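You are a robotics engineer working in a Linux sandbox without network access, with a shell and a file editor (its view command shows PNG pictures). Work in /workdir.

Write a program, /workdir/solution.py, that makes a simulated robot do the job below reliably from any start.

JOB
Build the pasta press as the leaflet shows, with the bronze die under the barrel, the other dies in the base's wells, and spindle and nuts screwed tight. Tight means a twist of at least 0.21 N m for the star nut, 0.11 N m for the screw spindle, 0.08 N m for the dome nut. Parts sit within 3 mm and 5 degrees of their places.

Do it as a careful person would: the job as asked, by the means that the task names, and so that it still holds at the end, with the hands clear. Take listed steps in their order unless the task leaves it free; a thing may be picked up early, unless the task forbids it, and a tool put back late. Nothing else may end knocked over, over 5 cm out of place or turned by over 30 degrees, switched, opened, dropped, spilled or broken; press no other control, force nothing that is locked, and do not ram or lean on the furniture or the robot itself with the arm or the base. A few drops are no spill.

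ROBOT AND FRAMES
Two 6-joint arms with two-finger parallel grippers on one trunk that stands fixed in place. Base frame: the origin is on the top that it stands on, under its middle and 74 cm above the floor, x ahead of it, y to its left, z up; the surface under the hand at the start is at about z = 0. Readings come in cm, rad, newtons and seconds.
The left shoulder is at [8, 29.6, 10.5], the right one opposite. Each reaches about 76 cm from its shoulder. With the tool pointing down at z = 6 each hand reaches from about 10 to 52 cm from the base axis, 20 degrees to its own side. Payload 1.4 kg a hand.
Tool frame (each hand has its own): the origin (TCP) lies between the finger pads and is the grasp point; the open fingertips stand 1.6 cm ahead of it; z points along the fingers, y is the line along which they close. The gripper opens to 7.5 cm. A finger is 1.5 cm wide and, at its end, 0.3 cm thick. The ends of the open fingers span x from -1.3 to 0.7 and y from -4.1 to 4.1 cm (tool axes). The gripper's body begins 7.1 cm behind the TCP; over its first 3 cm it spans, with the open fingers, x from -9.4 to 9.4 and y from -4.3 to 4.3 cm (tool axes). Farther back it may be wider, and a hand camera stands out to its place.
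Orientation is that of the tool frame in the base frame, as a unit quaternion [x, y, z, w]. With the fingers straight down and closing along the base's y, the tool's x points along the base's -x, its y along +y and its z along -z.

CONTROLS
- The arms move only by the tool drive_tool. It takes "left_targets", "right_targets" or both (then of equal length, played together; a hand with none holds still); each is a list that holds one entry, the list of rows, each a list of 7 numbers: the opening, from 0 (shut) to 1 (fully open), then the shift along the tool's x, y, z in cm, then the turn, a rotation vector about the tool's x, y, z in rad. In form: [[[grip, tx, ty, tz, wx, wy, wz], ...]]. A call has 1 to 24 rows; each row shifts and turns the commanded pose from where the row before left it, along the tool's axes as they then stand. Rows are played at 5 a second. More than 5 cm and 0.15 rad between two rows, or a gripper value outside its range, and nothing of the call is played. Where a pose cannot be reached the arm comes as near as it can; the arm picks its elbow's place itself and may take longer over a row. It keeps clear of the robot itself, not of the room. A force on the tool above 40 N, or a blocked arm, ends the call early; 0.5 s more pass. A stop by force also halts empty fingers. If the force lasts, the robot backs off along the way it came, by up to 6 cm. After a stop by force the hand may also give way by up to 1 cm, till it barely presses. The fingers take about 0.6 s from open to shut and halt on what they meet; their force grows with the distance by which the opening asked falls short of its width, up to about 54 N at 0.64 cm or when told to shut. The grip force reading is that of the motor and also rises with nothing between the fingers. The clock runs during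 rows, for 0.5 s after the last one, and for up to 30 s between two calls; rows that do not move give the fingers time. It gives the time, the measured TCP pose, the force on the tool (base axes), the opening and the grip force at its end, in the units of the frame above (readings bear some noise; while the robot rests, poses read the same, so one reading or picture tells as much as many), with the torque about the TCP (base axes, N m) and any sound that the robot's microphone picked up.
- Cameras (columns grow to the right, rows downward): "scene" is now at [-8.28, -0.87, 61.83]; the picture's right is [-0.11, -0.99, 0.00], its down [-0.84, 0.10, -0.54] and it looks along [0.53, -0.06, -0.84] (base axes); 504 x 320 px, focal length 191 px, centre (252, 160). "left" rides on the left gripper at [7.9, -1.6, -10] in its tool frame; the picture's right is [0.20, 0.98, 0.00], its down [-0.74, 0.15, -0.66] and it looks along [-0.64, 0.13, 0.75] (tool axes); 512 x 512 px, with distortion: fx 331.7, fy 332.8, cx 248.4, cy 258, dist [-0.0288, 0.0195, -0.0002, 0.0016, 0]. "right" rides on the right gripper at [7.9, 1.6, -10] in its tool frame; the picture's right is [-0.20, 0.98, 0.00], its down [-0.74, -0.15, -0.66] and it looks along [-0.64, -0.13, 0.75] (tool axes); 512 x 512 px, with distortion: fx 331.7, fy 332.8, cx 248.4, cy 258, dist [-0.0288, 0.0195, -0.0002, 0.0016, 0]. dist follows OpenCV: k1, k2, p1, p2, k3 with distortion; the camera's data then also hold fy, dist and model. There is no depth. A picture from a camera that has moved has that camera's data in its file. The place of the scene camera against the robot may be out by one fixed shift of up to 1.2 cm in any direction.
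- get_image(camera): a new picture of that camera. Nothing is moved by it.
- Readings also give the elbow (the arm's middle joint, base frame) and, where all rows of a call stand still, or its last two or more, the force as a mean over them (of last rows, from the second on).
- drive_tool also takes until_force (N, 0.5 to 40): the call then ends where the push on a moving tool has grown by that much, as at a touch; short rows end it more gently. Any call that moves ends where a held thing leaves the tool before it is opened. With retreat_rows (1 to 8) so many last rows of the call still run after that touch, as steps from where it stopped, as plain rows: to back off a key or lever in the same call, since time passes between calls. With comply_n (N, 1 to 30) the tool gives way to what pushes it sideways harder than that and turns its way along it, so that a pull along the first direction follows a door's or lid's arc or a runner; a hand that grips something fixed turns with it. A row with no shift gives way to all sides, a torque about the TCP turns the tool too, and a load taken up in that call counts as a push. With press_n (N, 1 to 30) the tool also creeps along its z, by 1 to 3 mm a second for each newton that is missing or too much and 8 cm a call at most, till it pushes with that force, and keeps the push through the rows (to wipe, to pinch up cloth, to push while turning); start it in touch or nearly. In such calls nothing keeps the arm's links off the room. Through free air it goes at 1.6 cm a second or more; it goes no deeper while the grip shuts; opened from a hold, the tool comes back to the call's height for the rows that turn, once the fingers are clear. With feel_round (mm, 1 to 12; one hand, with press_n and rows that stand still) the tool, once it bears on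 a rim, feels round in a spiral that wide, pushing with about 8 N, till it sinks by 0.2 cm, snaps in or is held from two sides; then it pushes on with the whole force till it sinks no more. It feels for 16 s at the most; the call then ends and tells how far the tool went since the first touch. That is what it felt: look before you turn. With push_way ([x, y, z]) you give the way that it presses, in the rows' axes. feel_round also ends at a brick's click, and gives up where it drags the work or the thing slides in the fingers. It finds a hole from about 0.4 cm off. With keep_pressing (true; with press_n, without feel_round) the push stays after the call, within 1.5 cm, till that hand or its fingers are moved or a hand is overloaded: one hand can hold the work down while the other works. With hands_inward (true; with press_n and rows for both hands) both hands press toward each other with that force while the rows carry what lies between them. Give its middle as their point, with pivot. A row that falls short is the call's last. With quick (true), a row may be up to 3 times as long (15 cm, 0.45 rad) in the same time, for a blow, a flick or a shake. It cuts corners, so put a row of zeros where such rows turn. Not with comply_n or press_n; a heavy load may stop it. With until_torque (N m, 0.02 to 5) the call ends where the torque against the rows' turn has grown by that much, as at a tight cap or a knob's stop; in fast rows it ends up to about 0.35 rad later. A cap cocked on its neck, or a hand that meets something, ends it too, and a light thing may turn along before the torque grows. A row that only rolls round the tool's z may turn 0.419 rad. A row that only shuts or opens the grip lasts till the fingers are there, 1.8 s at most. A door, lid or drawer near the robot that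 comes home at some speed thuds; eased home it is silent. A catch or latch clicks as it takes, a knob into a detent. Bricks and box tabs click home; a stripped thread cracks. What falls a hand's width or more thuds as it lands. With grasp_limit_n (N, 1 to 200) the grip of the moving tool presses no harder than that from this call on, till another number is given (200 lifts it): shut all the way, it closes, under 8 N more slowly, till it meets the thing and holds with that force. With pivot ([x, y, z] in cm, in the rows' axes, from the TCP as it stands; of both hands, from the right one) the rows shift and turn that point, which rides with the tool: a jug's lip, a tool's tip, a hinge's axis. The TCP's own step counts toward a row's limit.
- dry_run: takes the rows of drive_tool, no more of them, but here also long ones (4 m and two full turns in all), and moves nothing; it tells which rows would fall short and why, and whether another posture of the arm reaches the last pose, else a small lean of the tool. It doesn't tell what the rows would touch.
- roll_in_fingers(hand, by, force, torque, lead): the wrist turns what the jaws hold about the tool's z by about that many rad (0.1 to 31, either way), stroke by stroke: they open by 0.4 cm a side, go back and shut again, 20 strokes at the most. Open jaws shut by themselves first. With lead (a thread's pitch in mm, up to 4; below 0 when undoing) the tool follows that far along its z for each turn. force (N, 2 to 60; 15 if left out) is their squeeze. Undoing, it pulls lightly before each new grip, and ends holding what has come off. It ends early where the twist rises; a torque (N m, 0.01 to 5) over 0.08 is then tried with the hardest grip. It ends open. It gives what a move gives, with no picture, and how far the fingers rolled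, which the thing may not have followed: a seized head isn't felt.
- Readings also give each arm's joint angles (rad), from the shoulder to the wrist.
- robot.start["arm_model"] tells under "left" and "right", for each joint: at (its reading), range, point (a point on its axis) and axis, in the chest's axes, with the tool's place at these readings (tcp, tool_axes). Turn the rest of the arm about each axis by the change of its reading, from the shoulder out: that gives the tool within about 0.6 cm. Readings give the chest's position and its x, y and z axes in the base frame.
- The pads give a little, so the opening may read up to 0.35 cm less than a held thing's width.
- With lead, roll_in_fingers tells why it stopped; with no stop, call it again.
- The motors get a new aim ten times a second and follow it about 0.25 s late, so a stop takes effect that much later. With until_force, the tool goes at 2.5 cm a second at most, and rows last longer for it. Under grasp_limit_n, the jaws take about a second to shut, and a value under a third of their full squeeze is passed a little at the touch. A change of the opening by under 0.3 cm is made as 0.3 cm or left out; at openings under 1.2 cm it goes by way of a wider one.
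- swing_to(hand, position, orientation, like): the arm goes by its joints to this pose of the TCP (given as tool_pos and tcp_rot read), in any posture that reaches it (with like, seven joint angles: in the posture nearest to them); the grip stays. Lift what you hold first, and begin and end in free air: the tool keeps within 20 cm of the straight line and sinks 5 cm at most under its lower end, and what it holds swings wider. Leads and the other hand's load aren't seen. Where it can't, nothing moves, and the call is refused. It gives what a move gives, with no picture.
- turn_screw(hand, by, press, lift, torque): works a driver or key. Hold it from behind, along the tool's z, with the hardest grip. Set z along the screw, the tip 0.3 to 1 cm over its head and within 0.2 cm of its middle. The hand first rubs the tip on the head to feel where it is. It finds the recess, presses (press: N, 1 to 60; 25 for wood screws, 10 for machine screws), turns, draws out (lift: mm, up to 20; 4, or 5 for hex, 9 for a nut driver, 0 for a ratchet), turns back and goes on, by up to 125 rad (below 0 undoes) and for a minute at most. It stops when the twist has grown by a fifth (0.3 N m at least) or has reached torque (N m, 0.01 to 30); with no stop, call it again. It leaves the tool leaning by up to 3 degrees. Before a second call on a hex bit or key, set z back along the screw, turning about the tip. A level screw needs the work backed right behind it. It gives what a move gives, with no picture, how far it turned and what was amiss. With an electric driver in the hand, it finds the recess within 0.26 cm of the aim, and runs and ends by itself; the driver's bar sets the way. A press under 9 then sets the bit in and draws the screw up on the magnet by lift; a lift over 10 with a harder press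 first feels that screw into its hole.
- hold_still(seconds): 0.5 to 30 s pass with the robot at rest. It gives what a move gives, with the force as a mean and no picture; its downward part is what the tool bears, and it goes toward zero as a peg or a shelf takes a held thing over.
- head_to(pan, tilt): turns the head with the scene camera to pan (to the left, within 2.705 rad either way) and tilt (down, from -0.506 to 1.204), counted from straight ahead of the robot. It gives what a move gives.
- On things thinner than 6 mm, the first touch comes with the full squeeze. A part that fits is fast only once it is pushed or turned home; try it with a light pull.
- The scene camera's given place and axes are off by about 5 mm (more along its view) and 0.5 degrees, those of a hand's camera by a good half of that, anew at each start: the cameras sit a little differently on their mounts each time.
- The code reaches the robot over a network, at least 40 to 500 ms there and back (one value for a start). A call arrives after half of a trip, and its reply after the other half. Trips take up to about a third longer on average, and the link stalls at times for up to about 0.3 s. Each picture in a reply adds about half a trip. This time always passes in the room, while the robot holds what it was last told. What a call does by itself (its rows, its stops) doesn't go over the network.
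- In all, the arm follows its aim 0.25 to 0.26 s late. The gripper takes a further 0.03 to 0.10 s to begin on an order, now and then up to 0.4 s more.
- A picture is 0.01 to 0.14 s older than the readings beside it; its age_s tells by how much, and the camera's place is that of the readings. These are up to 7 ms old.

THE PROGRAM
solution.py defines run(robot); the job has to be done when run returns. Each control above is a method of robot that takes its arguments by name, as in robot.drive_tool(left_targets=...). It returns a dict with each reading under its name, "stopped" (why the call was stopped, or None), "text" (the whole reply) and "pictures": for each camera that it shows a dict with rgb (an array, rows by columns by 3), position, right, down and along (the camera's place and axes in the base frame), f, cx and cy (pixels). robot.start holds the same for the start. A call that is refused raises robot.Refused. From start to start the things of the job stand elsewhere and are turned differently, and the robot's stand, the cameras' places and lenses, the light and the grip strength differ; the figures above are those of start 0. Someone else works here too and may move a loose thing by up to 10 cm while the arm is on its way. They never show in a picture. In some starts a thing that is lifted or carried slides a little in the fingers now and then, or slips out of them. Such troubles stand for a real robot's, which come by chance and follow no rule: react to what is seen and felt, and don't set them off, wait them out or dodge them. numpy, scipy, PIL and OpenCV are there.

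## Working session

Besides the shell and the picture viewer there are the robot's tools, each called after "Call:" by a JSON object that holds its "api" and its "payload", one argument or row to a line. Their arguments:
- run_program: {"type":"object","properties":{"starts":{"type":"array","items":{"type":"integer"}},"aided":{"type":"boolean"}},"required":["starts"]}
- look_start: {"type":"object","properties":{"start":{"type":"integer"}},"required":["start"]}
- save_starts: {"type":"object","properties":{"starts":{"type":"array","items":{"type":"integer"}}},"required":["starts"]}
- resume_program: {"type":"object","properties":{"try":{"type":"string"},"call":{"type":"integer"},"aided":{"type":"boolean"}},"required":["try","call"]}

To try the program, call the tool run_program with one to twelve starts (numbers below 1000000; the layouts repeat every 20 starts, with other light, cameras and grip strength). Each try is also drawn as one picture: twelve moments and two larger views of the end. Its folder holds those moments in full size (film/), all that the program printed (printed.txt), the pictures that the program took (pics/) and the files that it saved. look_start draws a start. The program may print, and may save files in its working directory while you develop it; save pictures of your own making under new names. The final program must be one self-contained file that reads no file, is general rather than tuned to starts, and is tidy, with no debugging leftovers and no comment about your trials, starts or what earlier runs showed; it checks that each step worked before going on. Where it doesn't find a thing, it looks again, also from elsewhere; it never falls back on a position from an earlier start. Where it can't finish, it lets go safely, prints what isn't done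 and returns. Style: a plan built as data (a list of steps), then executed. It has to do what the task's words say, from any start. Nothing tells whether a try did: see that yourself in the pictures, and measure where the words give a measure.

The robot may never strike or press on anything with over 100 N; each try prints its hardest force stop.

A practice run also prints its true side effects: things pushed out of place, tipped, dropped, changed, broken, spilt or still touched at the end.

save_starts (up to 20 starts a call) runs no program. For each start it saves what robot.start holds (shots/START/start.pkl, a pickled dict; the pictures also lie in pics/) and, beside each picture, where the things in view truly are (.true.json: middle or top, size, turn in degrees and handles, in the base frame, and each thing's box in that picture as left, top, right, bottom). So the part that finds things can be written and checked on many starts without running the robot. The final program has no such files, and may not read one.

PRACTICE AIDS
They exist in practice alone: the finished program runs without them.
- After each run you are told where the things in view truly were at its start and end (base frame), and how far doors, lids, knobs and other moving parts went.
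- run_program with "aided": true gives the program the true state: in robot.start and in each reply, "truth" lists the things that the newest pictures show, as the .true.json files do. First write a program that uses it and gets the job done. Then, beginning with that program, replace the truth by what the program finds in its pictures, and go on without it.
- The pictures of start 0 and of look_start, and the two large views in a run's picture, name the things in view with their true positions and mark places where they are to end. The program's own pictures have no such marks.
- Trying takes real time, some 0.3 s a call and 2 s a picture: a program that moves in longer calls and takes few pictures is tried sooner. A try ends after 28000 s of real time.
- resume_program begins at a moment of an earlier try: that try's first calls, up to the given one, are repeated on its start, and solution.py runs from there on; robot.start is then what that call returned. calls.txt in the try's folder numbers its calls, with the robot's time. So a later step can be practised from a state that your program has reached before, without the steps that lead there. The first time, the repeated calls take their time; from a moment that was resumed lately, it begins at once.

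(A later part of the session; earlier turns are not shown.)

View /workdir/tmp/m0.png

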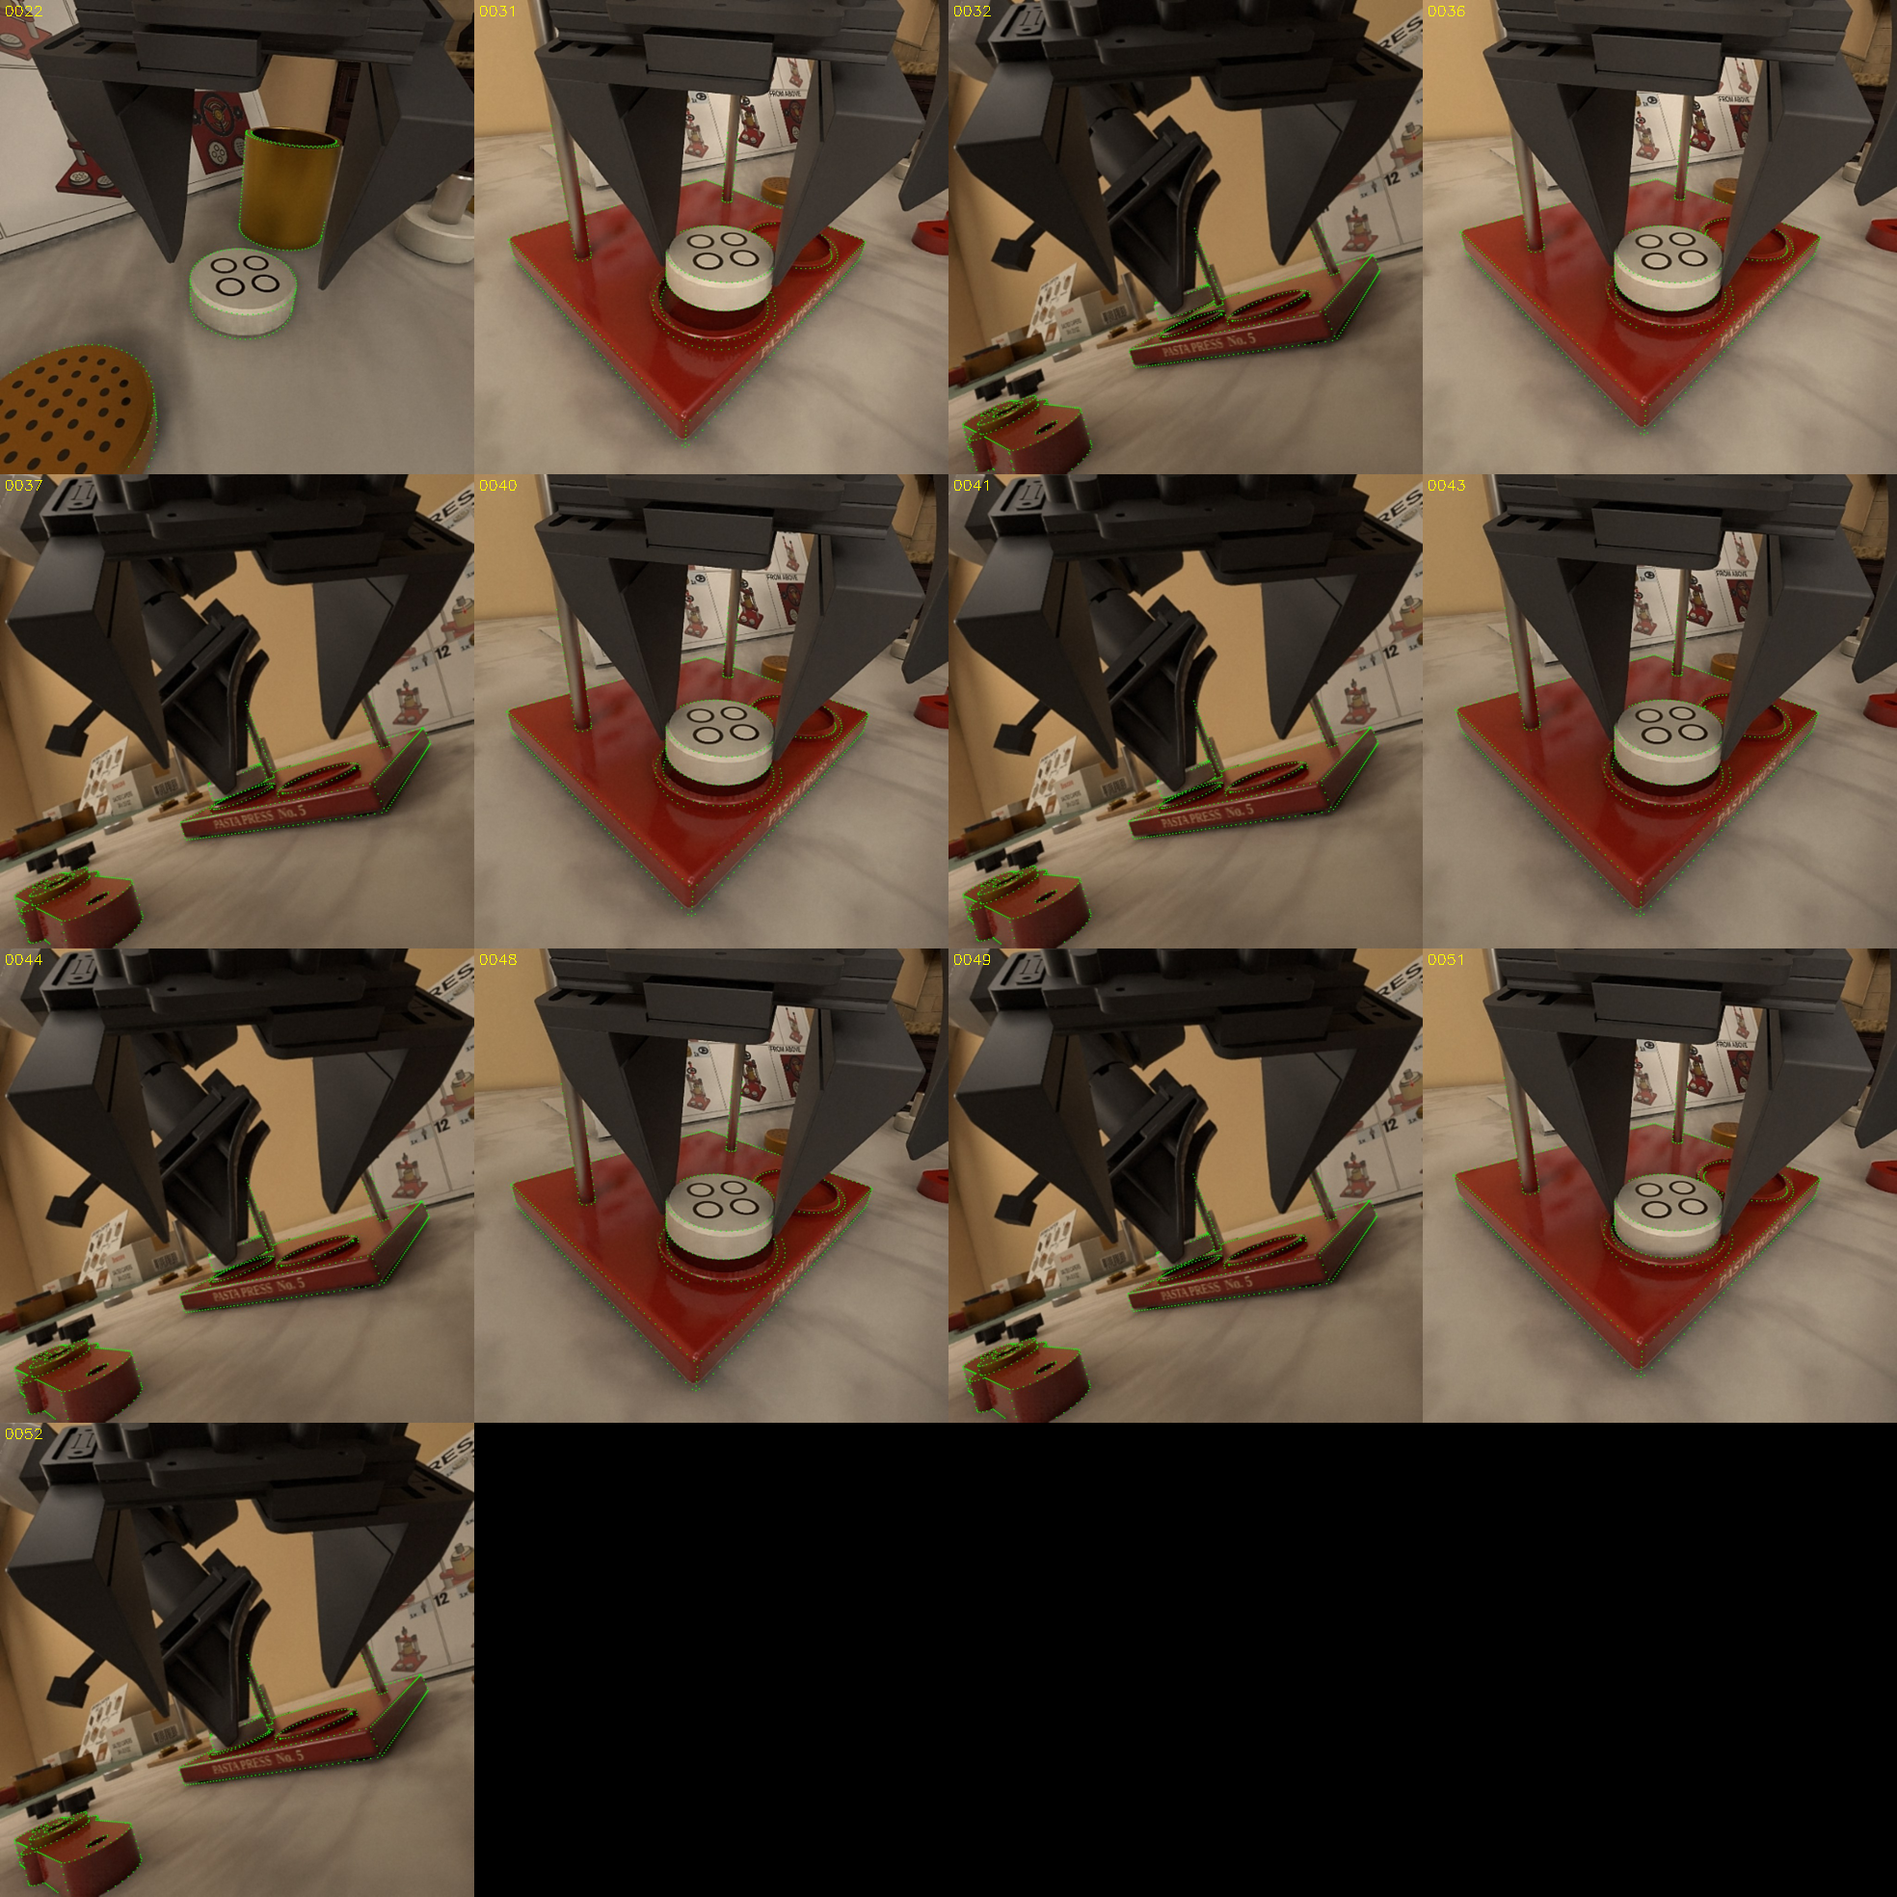

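```bash
cd /workdir && wc -l src/* dev/*.py
```

```text
   214 src/10_geometry.py
    86 src/20_parts.py
    40 src/25_plan.py
   224 src/30_vision.py
    93 src/40_belief.py
   308 src/50_arm.py
   243 src/60_world.py
   110 src/70_planner.py
   178 src/80_job.py
    55 dev/body.py
    25 dev/bundle.py
    30 dev/collect.py
    11 dev/draw.py
    50 dev/exp_calib.py
    26 dev/fake.py
    12 dev/harness.py
    41 dev/kin.py
    18 dev/kin0.py
  1496 dev/press.py
    58 dev/rig.py
     9 dev/shapes0.py
    55 dev/shapes1.py
     6 dev/shapes2.py
    25 dev/steps.py
    37 dev/truth.py
   225 dev/vis.py
  3675 total
```

```bash
cd /workdir && cat src/10_geometry.py src/20_parts.py src/25_plan.py
```

```text
"""Builds the pasta press of the leaflet with two arms and their cameras.

Every part is a model of simple solids whose edges are fitted to the pictures.
One Kalman filter holds the places of the parts and the errors of arms and
cameras. PLAN lists the leaflet's steps; Job carries them out and checks each.
Lengths are in cm and angles in rad, save where a name or text says degrees.
"""
from collections import namedtuple
from dataclasses import dataclass
from functools import cached_property

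import cv2
import numpy as np
from scipy.sparse.csgraph import dijkstra
from scipy.spatial import ConvexHull
from scipy.spatial.distance import cdist
from scipy.spatial.transform import Rotation


class Trouble(Exception):
    """Something did not go as it should."""


class Blocked(Trouble):
    """There is no free way for an arm."""


log = print  # DEBUG


# ---------------------------------------------------------------- poses

def rx(angle):
    c, s = np.cos(angle), np.sin(angle)
    return np.array([[1, 0, 0], [0, c, -s], [0, s, c]])


def ry(angle):
    c, s = np.cos(angle), np.sin(angle)
    return np.array([[c, 0, s], [0, 1, 0], [-s, 0, c]])


def rz(angle):
    c, s = np.cos(angle), np.sin(angle)
    return np.array([[c, -s, 0], [s, c, 0], [0, 0, 1]])


def pose(rotation, point):
    T = np.eye(4)
    T[:3, :3], T[:3, 3] = rotation, point
    return T


def shift(x=0.0, y=0.0, z=0.0):
    return pose(np.eye(3), (x, y, z))


def upright(x=0.0, y=0.0, z=0.0, yaw=0.0):
    return pose(rz(yaw), (x, y, z))


def yaw_of(T):
    return np.arctan2(T[1, 0] - T[0, 1], T[0, 0] + T[1, 1])


def inv(T):
    return pose(T[:3, :3].T, -T[:3, :3].T @ T[:3, 3])


def apply(T, points):
    return np.asarray(points) @ T[:3, :3].T + T[:3, 3]


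def norm(vectors):
    return np.sqrt(np.einsum('...i,...i', vectors, vectors))


def skew(vectors):
    """The matrices that take the cross product with these vectors."""
    return np.cross(np.eye(3), np.asarray(vectors)[..., None, :])


def nudge(T, move, pivot):
    """T after a shift and a turn about pivot, both along the world's axes."""
    turn = Rotation.from_rotvec(move[3:]).as_matrix()
    return pose(turn @ T[:3, :3], turn @ (T[:3, 3] - pivot) + pivot + move[:3])


def twist(T):
    """The shift and the rotation vector of a pose."""
    return np.concatenate([T[:3, 3], Rotation.from_matrix(T[:3, :3]).as_rotvec()])


def lever(T, point):
    """Turns a small move along the axes of T into the move of a point that rides with T."""
    J = np.kron(np.eye(2), T[:3, :3])
    J[:3, 3:] = -skew(point - T[:3, 3]) @ T[:3, :3]
    return J


DOWN = np.diag([-1.0, 1.0, -1.0])


def aim(point, azimuth, tilt):
    """A tool pose whose fingers close on the level and lean forward from straight down (degrees)."""
    return pose(rz(np.radians(azimuth)) @ ry(-np.radians(tilt)) @ DOWN, point)


# ---------------------------------------------------------------- solids

# Upright solids. A box has half-sides a and b; the round forms have an outer
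# radius a and an inner radius b. A mark is only a circle drawn on a top face.
Solid = namedtuple('Solid', 'form x y a b z0 z1')


def box(a, b, z0, z1, x=0.0, y=0.0):
    return Solid('box', x, y, a, b, z0, z1)


def tube(radius, z0, z1, bore=0.0, x=0.0, y=0.0, form='tube'):
    return Solid(form, x, y, radius, bore, z0, z1)


def mark(radius, z, x=0.0, y=0.0):
    return Solid('mark', x, y, radius, 0.0, z, z)


def distance(solid, points):
    """Signed distance of points from a solid."""
    x, y, z = points[..., 0] - solid.x, points[..., 1] - solid.y, points[..., 2]
    if solid.form == 'box':
        x, y = np.abs(x) - solid.a, np.abs(y) - solid.b
        side = np.hypot(np.maximum(x, 0), np.maximum(y, 0)) + np.minimum(np.maximum(x, y), 0)
    else:
        r = np.hypot(x, y)
        side = np.maximum(r - solid.a, solid.b - r) if solid.b else r - solid.a
    end = np.maximum(solid.z0 - z, z - solid.z1)
    return np.hypot(np.maximum(side, 0), np.maximum(end, 0)) + np.minimum(np.maximum(side, end), 0)


class Obstacles:
    """Many upright solids, each given with a pose, whose distances are reckoned at one go."""

    def __init__(self, placed):
        rows = []
        for T, s in placed:
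            x, y, z = apply(T, [s.x, s.y, 0])
            sides = (s.a, s.b, 0, -np.inf) if s.form == 'box' else (0, 0, s.a, s.b or -np.inf)
            rows.append((x, y, np.cos(yaw_of(T)), np.sin(yaw_of(T)), *sides, z + s.z0, z + s.z1))
        self.table = np.array(rows, np.float32).T[:, :, None]

    def gaps(self, balls, which=slice(None)):
        """The distance of each solid (rows) from each ball (columns: x, y, z and radius)."""
        x, y, cos, sin, a, b, radius, bore, z0, z1 = self.table[:, which]
        u, v, z, margin = balls.T.astype(np.float32)
        u, v = np.abs(cos * (u - x) + sin * (v - y)) - a, np.abs(cos * (v - y) - sin * (u - x)) - b
        out = np.sqrt(np.maximum(u, 0) ** 2 + np.maximum(v, 0) ** 2)
        side = np.maximum(out - radius + np.minimum(np.maximum(u, v), 0), bore - out)
        end = np.maximum(z0 - z, z - z1)
        inside = np.minimum(np.maximum(side, end), 0)
        return np.sqrt(np.maximum(side, 0) ** 2 + np.maximum(end, 0) ** 2) + inside - margin


def hides(solid, points, eye, shrink=0.02):
    """Which points a solid hides from an eye."""
    way = eye - points
    way[np.abs(way) < 1e-9] = 1e-9
    start = points - [solid.x, solid.y, 0]

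    def slab(axis, low, high):
        s, t = (low - start[:, axis]) / way[:, axis], (high - start[:, axis]) / way[:, axis]
        return np.minimum(s, t), np.maximum(s, t)

    def cylinder(radius):
        a, b = (way[:, :2] ** 2).sum(1), (start[:, :2] * way[:, :2]).sum(1)
        root = np.sqrt(np.maximum(b * b - a * ((start[:, :2] ** 2).sum(1) - radius ** 2), 0))
        return (-b - root) / a, (-b + root) / a

    a, b = solid.a - shrink, solid.b - shrink
    enter, leave = slab(2, solid.z0 + shrink, solid.z1 - shrink)
    for s, t in [(0, 1)] + ([slab(0, -a, a), slab(1, -b, b)] if solid.form == 'box' else [cylinder(a)]):
        enter, leave = np.maximum(enter, s), np.minimum(leave, t)
    if solid.form == 'box' or not solid.b:
        return enter < leave
    s, t = cylinder(solid.b + shrink)
    return (enter < leave) & ((s > enter) | (t < leave))


def lattice(corners, step):
    """Points over the faces of a block, given by its corners as a 2 x 2 x 2 x 3 array."""
    counts = [int(np.ceil(norm(np.diff(corners, axis=k)).max() / step)) + 1 for k in range(3)]
    grid = np.stack(np.meshgrid(*[np.linspace(0, 1, n) for n in counts]), -1).reshape(-1, 3)
    grid = grid[((grid == 0) | (grid == 1)).any(1)]
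    weights = np.stack([1 - grid, grid], 2)
    return np.einsum('ni,nj,nk,ijkc->nc', weights[:, 0], weights[:, 1], weights[:, 2], corners)


def ring(count):
    """Unit vectors evenly round the z axis."""
    angles = np.arange(count) * 2 * np.pi / count
    return np.column_stack([np.cos(angles), np.sin(angles), 0 * angles])


def skin(shape):
    """Points about a centimetre apart over the sides of a shape."""
    points = []
    for s in shape:
        if s.form == 'box':
            corners = [[[[s.x + a, s.y + b, z] for a in (-s.a, s.a)] for b in (-s.b, s.b)] for z in (s.z0, s.z1)]
            points.append(lattice(np.array(corners), 1.5))
        elif s.form != 'mark':
            for z in np.linspace(s.z0, s.z1, 2 + int((s.z1 - s.z0) / 1.5)):
                points.append(ring(4 + int(4 * s.a)) * s.a + [s.x, s.y, z])
    return np.concatenate(points)


# ---------------------------------------------------------------- the parts

@dataclass(frozen=True, eq=False)
class Kind:
    """A kind of thing. Its frame lies in the middle of its underside."""
    shape: tuple
    fold: int = 0       # how often it repeats in a full turn; 0 if it is round
    colour: str = ''
    width: float = 0.0  # between the fingers
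    tips: float = 0.0   # height of the fingertips over its underside, when it is held
    tilts: tuple = ()   # of the tool, in degrees, the best first
    grips: tuple = ((0.0, 0.0, 0.0),)  # x, y and the tool's azimuth in degrees

    @cached_property
    def skin(self):
        return skin(self.shape)

    @cached_property
    def height(self):
        return max(s.z1 for s in self.shape)

    @cached_property
    def radius(self):
        return max(np.hypot(abs(s.x) + s.a, abs(s.y) + s.b) if s.form == 'box' else np.hypot(s.x, s.y) + s.a
                   for s in self.shape)


BOTH = (1, -1)
ROD, ROD_TOP = 6.2, 21.6
WELL_X, WELL_Y = -7.5, 3.6
DIE = (tube(2.38, 0, 1.33),)


def ears(height):
    """The two rounded ends that go over the rods."""
    return tuple(solid for s in BOTH for solid in (tube(1.5, 0, height, y=s * ROD), mark(0.46, height, y=s * ROD)))


KINDS = {
    # The base's frame lies between its rods, with x toward its back.
    'base': Kind((box(7.7, 8.45, 0.1, 1.6, x=-3.0),)
                 + tuple(tube(0.4, 1.6, ROD_TOP, y=s * ROD) for s in BOTH)
                 + tuple(tube(2.88, 1.6, 1.88, 2.54, WELL_X, s * WELL_Y, 'torus') for s in BOTH), 1, 'red'),
    # The rack's frame lies in the middle of its row of pillars.
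    'rack': Kind((box(5.7, 10.75, 0.05, 0.8, x=-3.5), tube(1.5, 0.8, 3.8, x=-6.5, y=-5.5),
                  box(1.75, 0.5, 0.8, 1.6, -6.2, 8.25), box(1.75, 0.5, 0.8, 1.6, -6.2, 2.75)), 1, 'wood'),
    'white die': Kind(DIE, 0, 'white', 4.8, 0.5, (20, 30, 10, 40, 0)),
    'steel die': Kind(DIE, 0, 'steel', 4.8, 0.5, (20, 30, 10, 40, 0)),
    'bronze die': Kind(DIE, 0, 'bronze', 4.8, 0.6, (30, 40, 20, 45, 10, 0)),
    'short pillar': Kind((tube(1.0, 0, 5.5, 0.44),), 0, 'steel', 2.0, 3.8, (62, 60, 58, 35, 20, 5)),
    'long pillar': Kind((tube(1.0, 0, 9.5, 0.44),), 0, 'steel', 2.0, 5.2, (55, 60, 50, 40, 30)),
    # The plate is pinched by the wall of its ring, so that the hand stays in front of the rods.
    'die plate': Kind((tube(3.56, 0, 0.85, 2.0), tube(3.56, 0.85, 1.4, 2.47))
                      + tuple(box(1.5, 1.6, 0, 1.4, y=s * 4.6) for s in BOTH) + ears(1.4),
                      2, 'red', 1.56, 0.25, (45, 40, 47, 30, 15, 0),
                      tuple((-2.78 * np.sin(np.radians(a)), s * 2.78 * np.cos(np.radians(a)), s * a)
                            for a in (40, 48) for s in BOTH)),
    'barrel': Kind((tube(2.82, 0, 6.2, 2.5),), 0, 'brass', 5.7, 3.2, (45, 50, 55, 35, 20)),
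    'piston': Kind((tube(2.38, 0, 1.9), tube(0.85, 1.9, 5.0)), 0, 'white', 1.7, 3.5, (30, 35, 25, 40)),
    'crosshead': Kind((tube(1.97, 0, 1.6), tube(1.48, 1.6, 2.1, 0.76), box(1.5, ROD, 0, 1.6)) + ears(1.6),
                      2, 'red', 3.9, 0.35, (42, 47, 35, 20, 10, 0),
                      ((0.0, 0.0, 90.0), (0.0, 0.0, 78.0), (0.0, 0.0, 102.0), (0.0, -4.0, 90.0), (0.0, 4.0, 90.0))),
    'washer': Kind((tube(1.17, 0, 0.4, 0.46),), 0, 'brass', 2.4, -0.35, (35, 40, 30, 45)),
    'star nut': Kind((tube(0.92, 0, 0.66), tube(1.33, 0.66, 2.0, 0.43))
                     + tuple(tube(0.53, 0.66, 2.0, x=x, y=y) for y, x, _ in 1.13 * ring(6)),
                     6, 'black', 2.9, 0.55, (35, 40, 30, 45, 20, 10, 0), ((0.0, 0.0, 30.0),)),
    'spindle': Kind((tube(0.6, 0, 5.55), tube(1.6, 5.55, 8.4), tube(0.48, 8.4, 10.65), tube(0.3, 10.65, 11.9)),
                    0, 'steel', 3.2, 5.7, (50, 55, 45, 60)),
    'wheel': Kind((tube(4.5, 0, 0.95, 3.48, form='torus'), tube(1.2, 0, 2.4, 0.5)),
                  0, 'black', 2.4, 1.1, (47, 44, 50, 35, 20, 10)),
    'dome nut': Kind((tube(1.26, 0, 1.1), tube(1.15, 1.1, 2.05, form='dome')),
                     0, 'brass', 2.5, 0.25, (45, 42, 35, 20, 10)),
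    'leaflet': Kind((box(0.2, 21.3, 0, 28.0),), 1),
}

# What stands on the rack: kind and place.
RACK = (('long pillar', 0, 8.25, 0.8), ('short pillar', 0, 2.75, 0.8),
        ('long pillar', 0, -2.75, 0.8), ('short pillar', 0, -8.25, 0.8),
        ('washer', -6.2, 8.25, 1.6), ('washer', -6.2, 2.75, 1.6), ('spindle', -6.5, -5.5, 0.8))

# The robot's own fixed parts: the camera's mast and the feet of the arms.
STAND = (tube(5.2, 0, 1.5), tube(2.5, 0, 70)) + tuple(
    solid for s in BOTH for solid in (box(3.7, 10.1, 0, 0.6, 6, s * 30), box(3.7, 3.7, 0, 7, 6, s * 30),
                                      tube(4.8, 7, 14, x=6, y=s * 30)))


# ---------------------------------------------------------------- the leaflet

@dataclass(frozen=True)
class Step:
    part: str
    onto: str           # the thing in whose frame the seat is given
    seat: tuple
    entry: float        # how far above its seat the part meets what guides it
    short: float = 0.0  # how far above its seat it is let go
    pitch: float = 0.0  # of its thread
    tight: float = 0.0  # the twist that it is to have, N m

    @property
    def heights(self):
        """Heights above the seat at which the hand has to be free."""
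        return np.linspace(self.short, self.entry + 1.5, 2 + int(self.entry / 3))


PLAN = [
    Step('white die', 'base', (WELL_X, WELL_Y, 1.6), 0.3),
    Step('steel die', 'base', (WELL_X, -WELL_Y, 1.6), 0.3),
    Step('short pillar', 'base', (0, -ROD, 1.6), 20.0),
    Step('short pillar', 'base', (0, ROD, 1.6), 20.0),
    Step('die plate', 'base', (0, 0, 7.1), 14.5),
    Step('bronze die', 'die plate', (0, 0, 0.85), 0.55, short=0.2),
    Step('barrel', 'bronze die', (0, 0, 0.55), 0.8),
    Step('piston', 'barrel', (0, 0, 0.8), 5.4, short=0.4),
    Step('long pillar', 'base', (0, -ROD, 8.5), 13.1),
    Step('long pillar', 'base', (0, ROD, 8.5), 13.1),
    Step('crosshead', 'base', (0, 0, 18.0), 3.6),
    Step('washer', 'base', (0, -ROD, 19.6), 2.0, short=0.6),
    Step('washer', 'base', (0, ROD, 19.6), 2.0, short=0.6),
    Step('star nut', 'base', (0, -ROD, 20.0), 1.6, pitch=0.3, tight=0.21),
    Step('star nut', 'base', (0, ROD, 20.0), 1.6, pitch=0.3, tight=0.21),
    Step('spindle', 'crosshead', (0, 0, -3.45), 5.55, pitch=0.4, tight=0.11),
    Step('wheel', 'spindle', (0, 0, 8.4), 3.5),
    Step('dome nut', 'spindle', (0, 0, 10.8), 1.1, pitch=0.3, tight=0.08),
]
```

```bash
cd /workdir && cat src/30_vision.py src/40_belief.py
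```

```text
# ---------------------------------------------------------------- fitting edges to pictures

LINEAR = ((np.arange(256) / 255) ** 2.2).astype(np.float32)


def camera_pose(picture):
    axes = np.column_stack([picture['right'], picture['down'], picture['along']])
    return pose(Rotation.from_matrix(axes).as_matrix(), picture['position'])


class View:
    """A picture, and the frame of the camera that took it."""

    def __init__(self, picture, camera):
        self.camera, self.pose = camera, camera.pose
        self.rgb = np.asarray(picture['rgb'], np.uint8)
        self.light = cv2.GaussianBlur(LINEAR[self.rgb], (0, 0), 0.7)
        self.focal = np.array([picture['f'], picture.get('fy', picture['f'])])
        self.centre = np.array([picture['cx'], picture['cy']]) - 0.5
        self.distortion = np.array(picture.get('dist', np.zeros(5)))
        self._map_edges()

    def _map_edges(self):
        """Thin edges as doubled-angle vectors, blurred to three widths."""
        smooth = cv2.GaussianBlur(self.rgb.astype(np.float32), (0, 0), 1.0)
        gx, gy = cv2.Sobel(smooth, -1, 1, 0, scale=1 / 8), cv2.Sobel(smooth, -1, 0, 1, scale=1 / 8)
        a, b = (gx * gx - gy * gy).sum(2), 2 * (gx * gy).sum(2)
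        size, angle = np.sqrt(np.hypot(a, b)), np.arctan2(b, a)
        v, u = np.indices(size.shape, np.float32)
        du, dv = np.cos(angle / 2), np.sin(angle / 2)
        ridge = np.all([size >= cv2.remap(size, u + s * du, v + s * dv, cv2.INTER_LINEAR) for s in BOTH], 0)
        self.grain = 2.0 * float(np.median(size)) + 1.5
        weight = ridge * size ** 2 / (size ** 2 + self.grain ** 2)
        vectors = np.dstack([weight * np.cos(angle), weight * np.sin(angle)]).astype(np.float32)
        self.maps = {blur: cv2.GaussianBlur(vectors, (0, 0), blur) * (2.5 * blur) for blur in (1, 2, 4)}

    @property
    def eye(self):
        return self.pose[:3, 3]

    def project(self, points):
        local = apply(inv(self.pose), points)
        depth = np.maximum(local[..., 2], 0.5)
        x, y = np.clip(local[..., 0] / depth, -3, 3), np.clip(local[..., 1] / depth, -3, 3)
        k1, k2, p1, p2, _ = self.distortion
        r2 = x * x + y * y
        grow = 1 + k1 * r2 + k2 * r2 * r2
        bent = np.stack([x * grow + 2 * p1 * x * y + p2 * (r2 + 2 * x * x),
                         y * grow + 2 * p2 * x * y + p1 * (r2 + 2 * y * y)], -1)
        return np.where(local[..., 2:] > 0.5, bent * self.focal + self.centre, -999)

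    def covers(self, pixels):
        return ((pixels > 3) & (pixels < np.array(self.rgb.shape[1::-1]) - 4)).all(-1)

    def flow(self, points, pivot):
        """How the points' pixels move (n x 2 x 6) under a small shift and turn about pivot."""
        local = apply(inv(self.pose), points)
        J = np.zeros((len(points), 2, 3))
        J[:, 0, 0], J[:, 1, 1] = self.focal[:, None] / local[:, 2]
        J[:, :, 2] = -local[:, :2] * self.focal / local[:, 2:] ** 2
        J = J @ self.pose[:3, :3].T
        return np.concatenate([J, -J @ skew(points - pivot)], 2)

    def crossings(self, pixels, normals, reach):
        """Offsets and weights of the edges that cross each normal.

        Edges are placed in linear light, where the lens's blur does not shift them.
        """
        offsets = np.arange(-reach - 0.5, reach + 0.75, 0.5)
        along = normals[:, None, ::-1] * [-1, 1]
        profile = 0
        for side in (-1.5, 0, 1.5):
            at = (pixels[:, None] + offsets[:, None] * normals[:, None] + side * along).astype(np.float32)
            profile = profile + cv2.remap(self.light, at, None, cv2.INTER_CUBIC, borderMode=cv2.BORDER_REPLICATE) / 3
        change = norm(profile[:, 2:] - profile[:, :-2])
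        a, b, c = change[:, :-2], change[:, 1:-1], change[:, 2:]
        peak = (b > a) & (b >= c)
        contrast = 116 * b / (profile[:, 2:-2].mean(2).clip(0) + 0.01) ** 0.55
        weight = peak * contrast ** 2 / (contrast ** 2 + self.grain ** 2)
        weight *= 0.35 + 0.65 * contrast / (contrast.max(1, keepdims=True) + 1e-6)
        return offsets[2:-2] + 0.25 * peak * (a - c) / np.minimum(a - 2 * b + c, -1e-9), weight


def outline(shape, eye, step):
    """Points and tangents, about step apart, on those edges of a shape that an eye sees."""
    found = []  # points, tangents, and the ways in which the points must border on air

    def circle(s, radius, z, outward, up):
        n = ring(int(np.clip(2 * np.pi * radius / step, 10, 72)))
        found.append((n * radius + [s.x, s.y, z], np.cross([0, 0, 1], n), n * outward + [0, 0, up]))

    def line(p, q, air):
        way = np.subtract(q, p)
        count = int(np.clip(norm(way) / step, 1, 50))
        found.append((p + (np.arange(count)[:, None] + 0.5) / count * way,
                      np.tile(way / norm(way), (count, 1)), np.tile(air, (count, 1))))

    for s in shape:
        if s.form == 'line':
            line(s[1:4], s[4:7], [0, 0, 0])
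        elif s.form == 'box':
            for k in BOTH:
                for z, up in ((s.z0, 1), (s.z1, -1)):
                    line([s.x - s.a, s.y + k * s.b, z], [s.x + s.a, s.y + k * s.b, z], [0, k, up])
                    line([s.x + k * s.a, s.y - s.b, z], [s.x + k * s.a, s.y + s.b, z], [k, 0, up])
                for m in BOTH:
                    line([s.x + k * s.a, s.y + m * s.b, s.z0], [s.x + k * s.a, s.y + m * s.b, s.z1], [k, m, 0])
        elif s.form == 'tube':
            for z, up in ((s.z0, 1), (s.z1, -1)):
                circle(s, s.a, z, 1, up)
                if s.b:
                    circle(s, s.b, z, -1, up)
            x, y = eye[:2] - [s.x, s.y]
            for k in BOTH:
                n = rz(np.arctan2(y, x) + k * np.arccos(min(1, s.a / np.hypot(x, y))))[:, 0]
                line(n * s.a + [s.x, s.y, s.z0], n * s.a + [s.x, s.y, s.z1], n)
        elif s.form == 'mark':
            circle(s, s.a, s.z1, 0, 1)
        elif s.form == 'torus':
            n = ring(int(np.clip(2 * np.pi * s.a / step, 16, 60)))
            core, along = n * (s.a + s.b) / 2 + [s.x, s.y, (s.z0 + s.z1) / 2], np.cross([0, 0, 1], n)
            side = np.cross(along, eye - core)
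            side /= norm(side)[:, None]
            found.extend((core + k * side * (s.a - s.b) / 2, along, k * side) for k in BOTH)
        elif s.form == 'dome':
            middle = np.array([s.x, s.y, s.z1 - s.a])
            u = np.cross(eye - middle, [0, 0, 1])
            v = np.cross(u, eye - middle)
            u, v = u / norm(u), v / norm(v)
            angle = np.linspace(0.3, np.pi - 0.3, 16)[:, None]
            n = np.cos(angle) * u + np.sin(angle) * v
            found.append((middle + s.a * n, np.cos(angle) * v - np.sin(angle) * u, n))
    points, tangents, air = (np.concatenate(column) for column in zip(*found))
    keep = np.ones(len(points), bool)
    for s in shape:
        if s.form in ('box', 'tube'):
            keep &= (distance(s, points + 0.04 * air) >= 0) & ~hides(s, points, eye)
    return points[keep], tangents[keep]


Fit = namedtuple('Fit', 'z information share count')
NO_FIT = Fit(None, None, 0.0, 0)


class Match:
    """The fit of a shape to a view. The shape may move from pose T by spread @ z about pivot,
    with z a priori standard normal; hidden(points) tells what other things cover."""

    def __init__(self, view, shape, T, spread, pivot, hidden):
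        self.view, self.shape, self.T, self.spread, self.pivot, self.hidden = view, shape, T, spread, pivot, hidden

    def edges(self, z):
        """Points, pixels and pixel normals of the visible edges."""
        view, T = self.view, nudge(self.T, self.spread @ z, self.pivot)
        range_ = norm(view.eye - self.pivot)
        points, tangents = outline(self.shape, apply(inv(T), view.eye), 4 * range_ / view.focal[0])
        points = apply(T, points)
        pixels = view.project(points)
        along = view.project(points + 0.01 * tangents @ T[:3, :3].T) - pixels
        keep = view.covers(pixels) & (norm(along) > 0.002 * view.focal[0] / range_)
        if keep.any():
            keep[keep] = ~self.hidden(points[keep])
        return points[keep], pixels[keep], along[keep, ::-1] * [-1, 1] / norm(along[keep])[:, None]

    def search(self):
        """A few good values of z, by random trials that narrow down."""
        size = self.spread.shape[1]
        points, pixels, normals = self.edges(np.zeros(size))
        if len(points) < 8:
            return []
        random = np.random.default_rng(1)
        some = random.permutation(len(points))[:160]
        flow = self.view.flow(points[some], self.pivot) @ self.spread
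        values, axes = np.linalg.eigh(np.einsum('nik,nil->kl', flow, flow) / len(some))
        widths = np.sqrt(np.maximum(values, 1e-9))
        if widths.max() < 1.3:
            return [np.zeros(size)]
        pixels, flow = pixels[some].astype(np.float32), flow.reshape(-1, size).astype(np.float32)
        nx, ny = normals[some].T.astype(np.float32)
        doubled = np.column_stack([nx * nx - ny * ny, 2 * nx * ny])
        trials = 1.3 * random.standard_normal((int(np.clip(12 * np.prod(np.maximum(widths / 4, 1)), 200, 9000)), size))
        trials[0] = 0
        for blur, keep, jitter in ((4, 30, 4), (4, 24, 3), (2, 16, 2), (2, 12, 1.5), (1, 8, 1), (1, 6, 0.6), (1, 3, 0)):
            at = pixels + (trials.astype(np.float32) @ flow.T).reshape(len(trials), -1, 2)
            agreement = (cv2.remap(self.view.maps[blur], at, None, cv2.INTER_LINEAR) * doubled).sum(2)
            order = np.argsort(0.004 * (trials ** 2).sum(1) - np.minimum(agreement, 0.8).mean(1))
            moves, best = trials @ axes * widths, []
            while len(order) and len(best) < keep:
                best.append(order[0])
                order = order[norm(moves[order] - moves[order[0]]) > 1.5 * blur + 1]
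            trials = trials[best]
            if jitter:
                steps = random.standard_normal((len(best), 24, size)) * np.minimum(jitter / widths, 0.6) @ axes.T
                steps[:, 0] = 0
                trials = (trials[:, None] + steps).reshape(-1, size)
        return list(trials)

    def refine(self, z, rounds=((1.6, 1.2, 1.0), (1.0, 0.8, 0.7), (0.7, 0.7, 0.7))):
        """The fit to a fraction of a pixel, with the share of the edge points that met an edge."""
        for widths in rounds:
            points, pixels, normals = self.edges(z)
            if len(points) < 8:
                return NO_FIT
            flow = self.view.flow(points, self.pivot + self.spread[:3] @ z)
            J = np.einsum('ni,nij->nj', normals, flow) @ self.spread
            offsets, weights = self.view.crossings(pixels, normals, 4)
            step = np.zeros(len(z))
            for width in widths:
                votes = weights * np.exp(-0.5 * ((offsets - (J @ step)[:, None]) / width) ** 2)
                total = votes.sum(1)
                trust = total / (total + 0.15) / 1.2 ** 2
                information = (J.T * trust) @ J + np.eye(len(z))
                step = np.linalg.solve(information, J.T @ (trust * (votes * offsets).sum(1) / (total + 1e-9)) - z)
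            z = z + step
        return Fit(z, information, float(np.minimum(total / 0.6, 1).mean()), len(points))

    def best(self):
        def merit(fit):
            return fit.share * fit.count / (fit.count + 10) - 0.004 * fit.z @ fit.z if fit.count else -1
        fits = [self.refine(z, ((1.6, 1.2, 1.0, 0.8),)) for z in self.search()]
        fit = max(fits, key=merit, default=NO_FIT)
        return self.refine(fit.z, ((1.0, 0.8, 0.7), (0.7, 0.7, 0.7))) if fit.count else NO_FIT


# ---------------------------------------------------------------- what the robot believes

class Belief:
    """The joint covariance of all errors. Each owner holds six of them and takes their corrections."""

    def __init__(self):
        self.covariance, self.owners = np.zeros((0, 0)), []

    def admit(self, owner):
        self.owners.append(owner)
        self.covariance = np.pad(self.covariance, (0, 6))
        return slice(len(self.covariance) - 6, len(self.covariance))

    def loosen(self, slot, spread, keep=1.0):
        """Scales a slot's errors by keep and adds new ones, given as six deviations or a 6 x 6 factor."""
        spread = np.diag(spread) if np.ndim(spread) == 1 else spread
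        self.covariance[slot] *= keep
        self.covariance[:, slot] *= keep
        self.covariance[slot, slot] += spread @ spread.T

    def spread(self, jacobian, noise=0.0):
        """A 6 x k factor of the covariance of a move."""
        scale = np.array([1, 1, 1, 10, 10, 10])
        values, axes = np.linalg.eigh((jacobian @ self.covariance @ jacobian.T + noise) * scale * scale[:, None])
        real = values > 1e-8
        return axes[:, real] * np.sqrt(values[real]) / scale[:, None]

    def update(self, jacobian, spread, fit):
        gain = self.covariance @ jacobian.T @ np.linalg.pinv(spread).T
        self.covariance -= gain @ (np.eye(len(fit.z)) - np.linalg.inv(fit.information)) @ gain.T
        self.covariance = (self.covariance + self.covariance.T) / 2
        for owner, error in zip(self.owners, (gain @ fit.z).reshape(-1, 6)):
            owner.correct(error)


class Frame:
    """An uncertain pose, relative to a parent (a frame or an arm) or to the table."""

    def __init__(self, belief, parent, relative, spread):
        self.belief, self.slot = belief, belief.admit(self)
        self.put(parent, relative, spread)

    def put(self, parent, relative, spread):
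        self.parent, self.relative = parent, relative
        self.belief.loosen(self.slot, spread, keep=0.0)

    def loosen(self, spread):
        self.belief.loosen(self.slot, spread)

    @property
    def pose(self):
        return self.relative if self.parent is None else self.parent.pose @ self.relative

    def jacobian(self, point):
        """How a point that rides with this frame moves with all errors."""
        J = np.zeros((6, len(self.belief.covariance))) if self.parent is None else self.parent.jacobian(point)
        J[:, self.slot] += lever(self.pose, point)
        return J

    def correct(self, error):
        self.relative = self.relative @ pose(Rotation.from_rotvec(error[3:]).as_matrix(), error[:3])


class Offsets:
    """Uncertain errors of an arm's six joint readings."""

    def __init__(self, belief, spread):
        self.values, self.slot = np.zeros(6), belief.admit(self)
        belief.loosen(self.slot, spread)

    def correct(self, error):
        self.values = self.values + error


class Thing(Frame):
    def __init__(self, belief, name, parent, relative, spread):
        self.name, self.mounted = name, False
        super().__init__(belief, parent, relative, spread)

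    @property
    def kind(self):
        return KINDS[self.name]

    @property
    def middle(self):
        return apply(self.pose, [0, 0, self.kind.height / 2])


def standing(kind, place, turn=0.1, height=0.02):
    """The spread of a thing that stands upright."""
    return [place, place, height, 0, 0, turn if kind.fold else 0]
```

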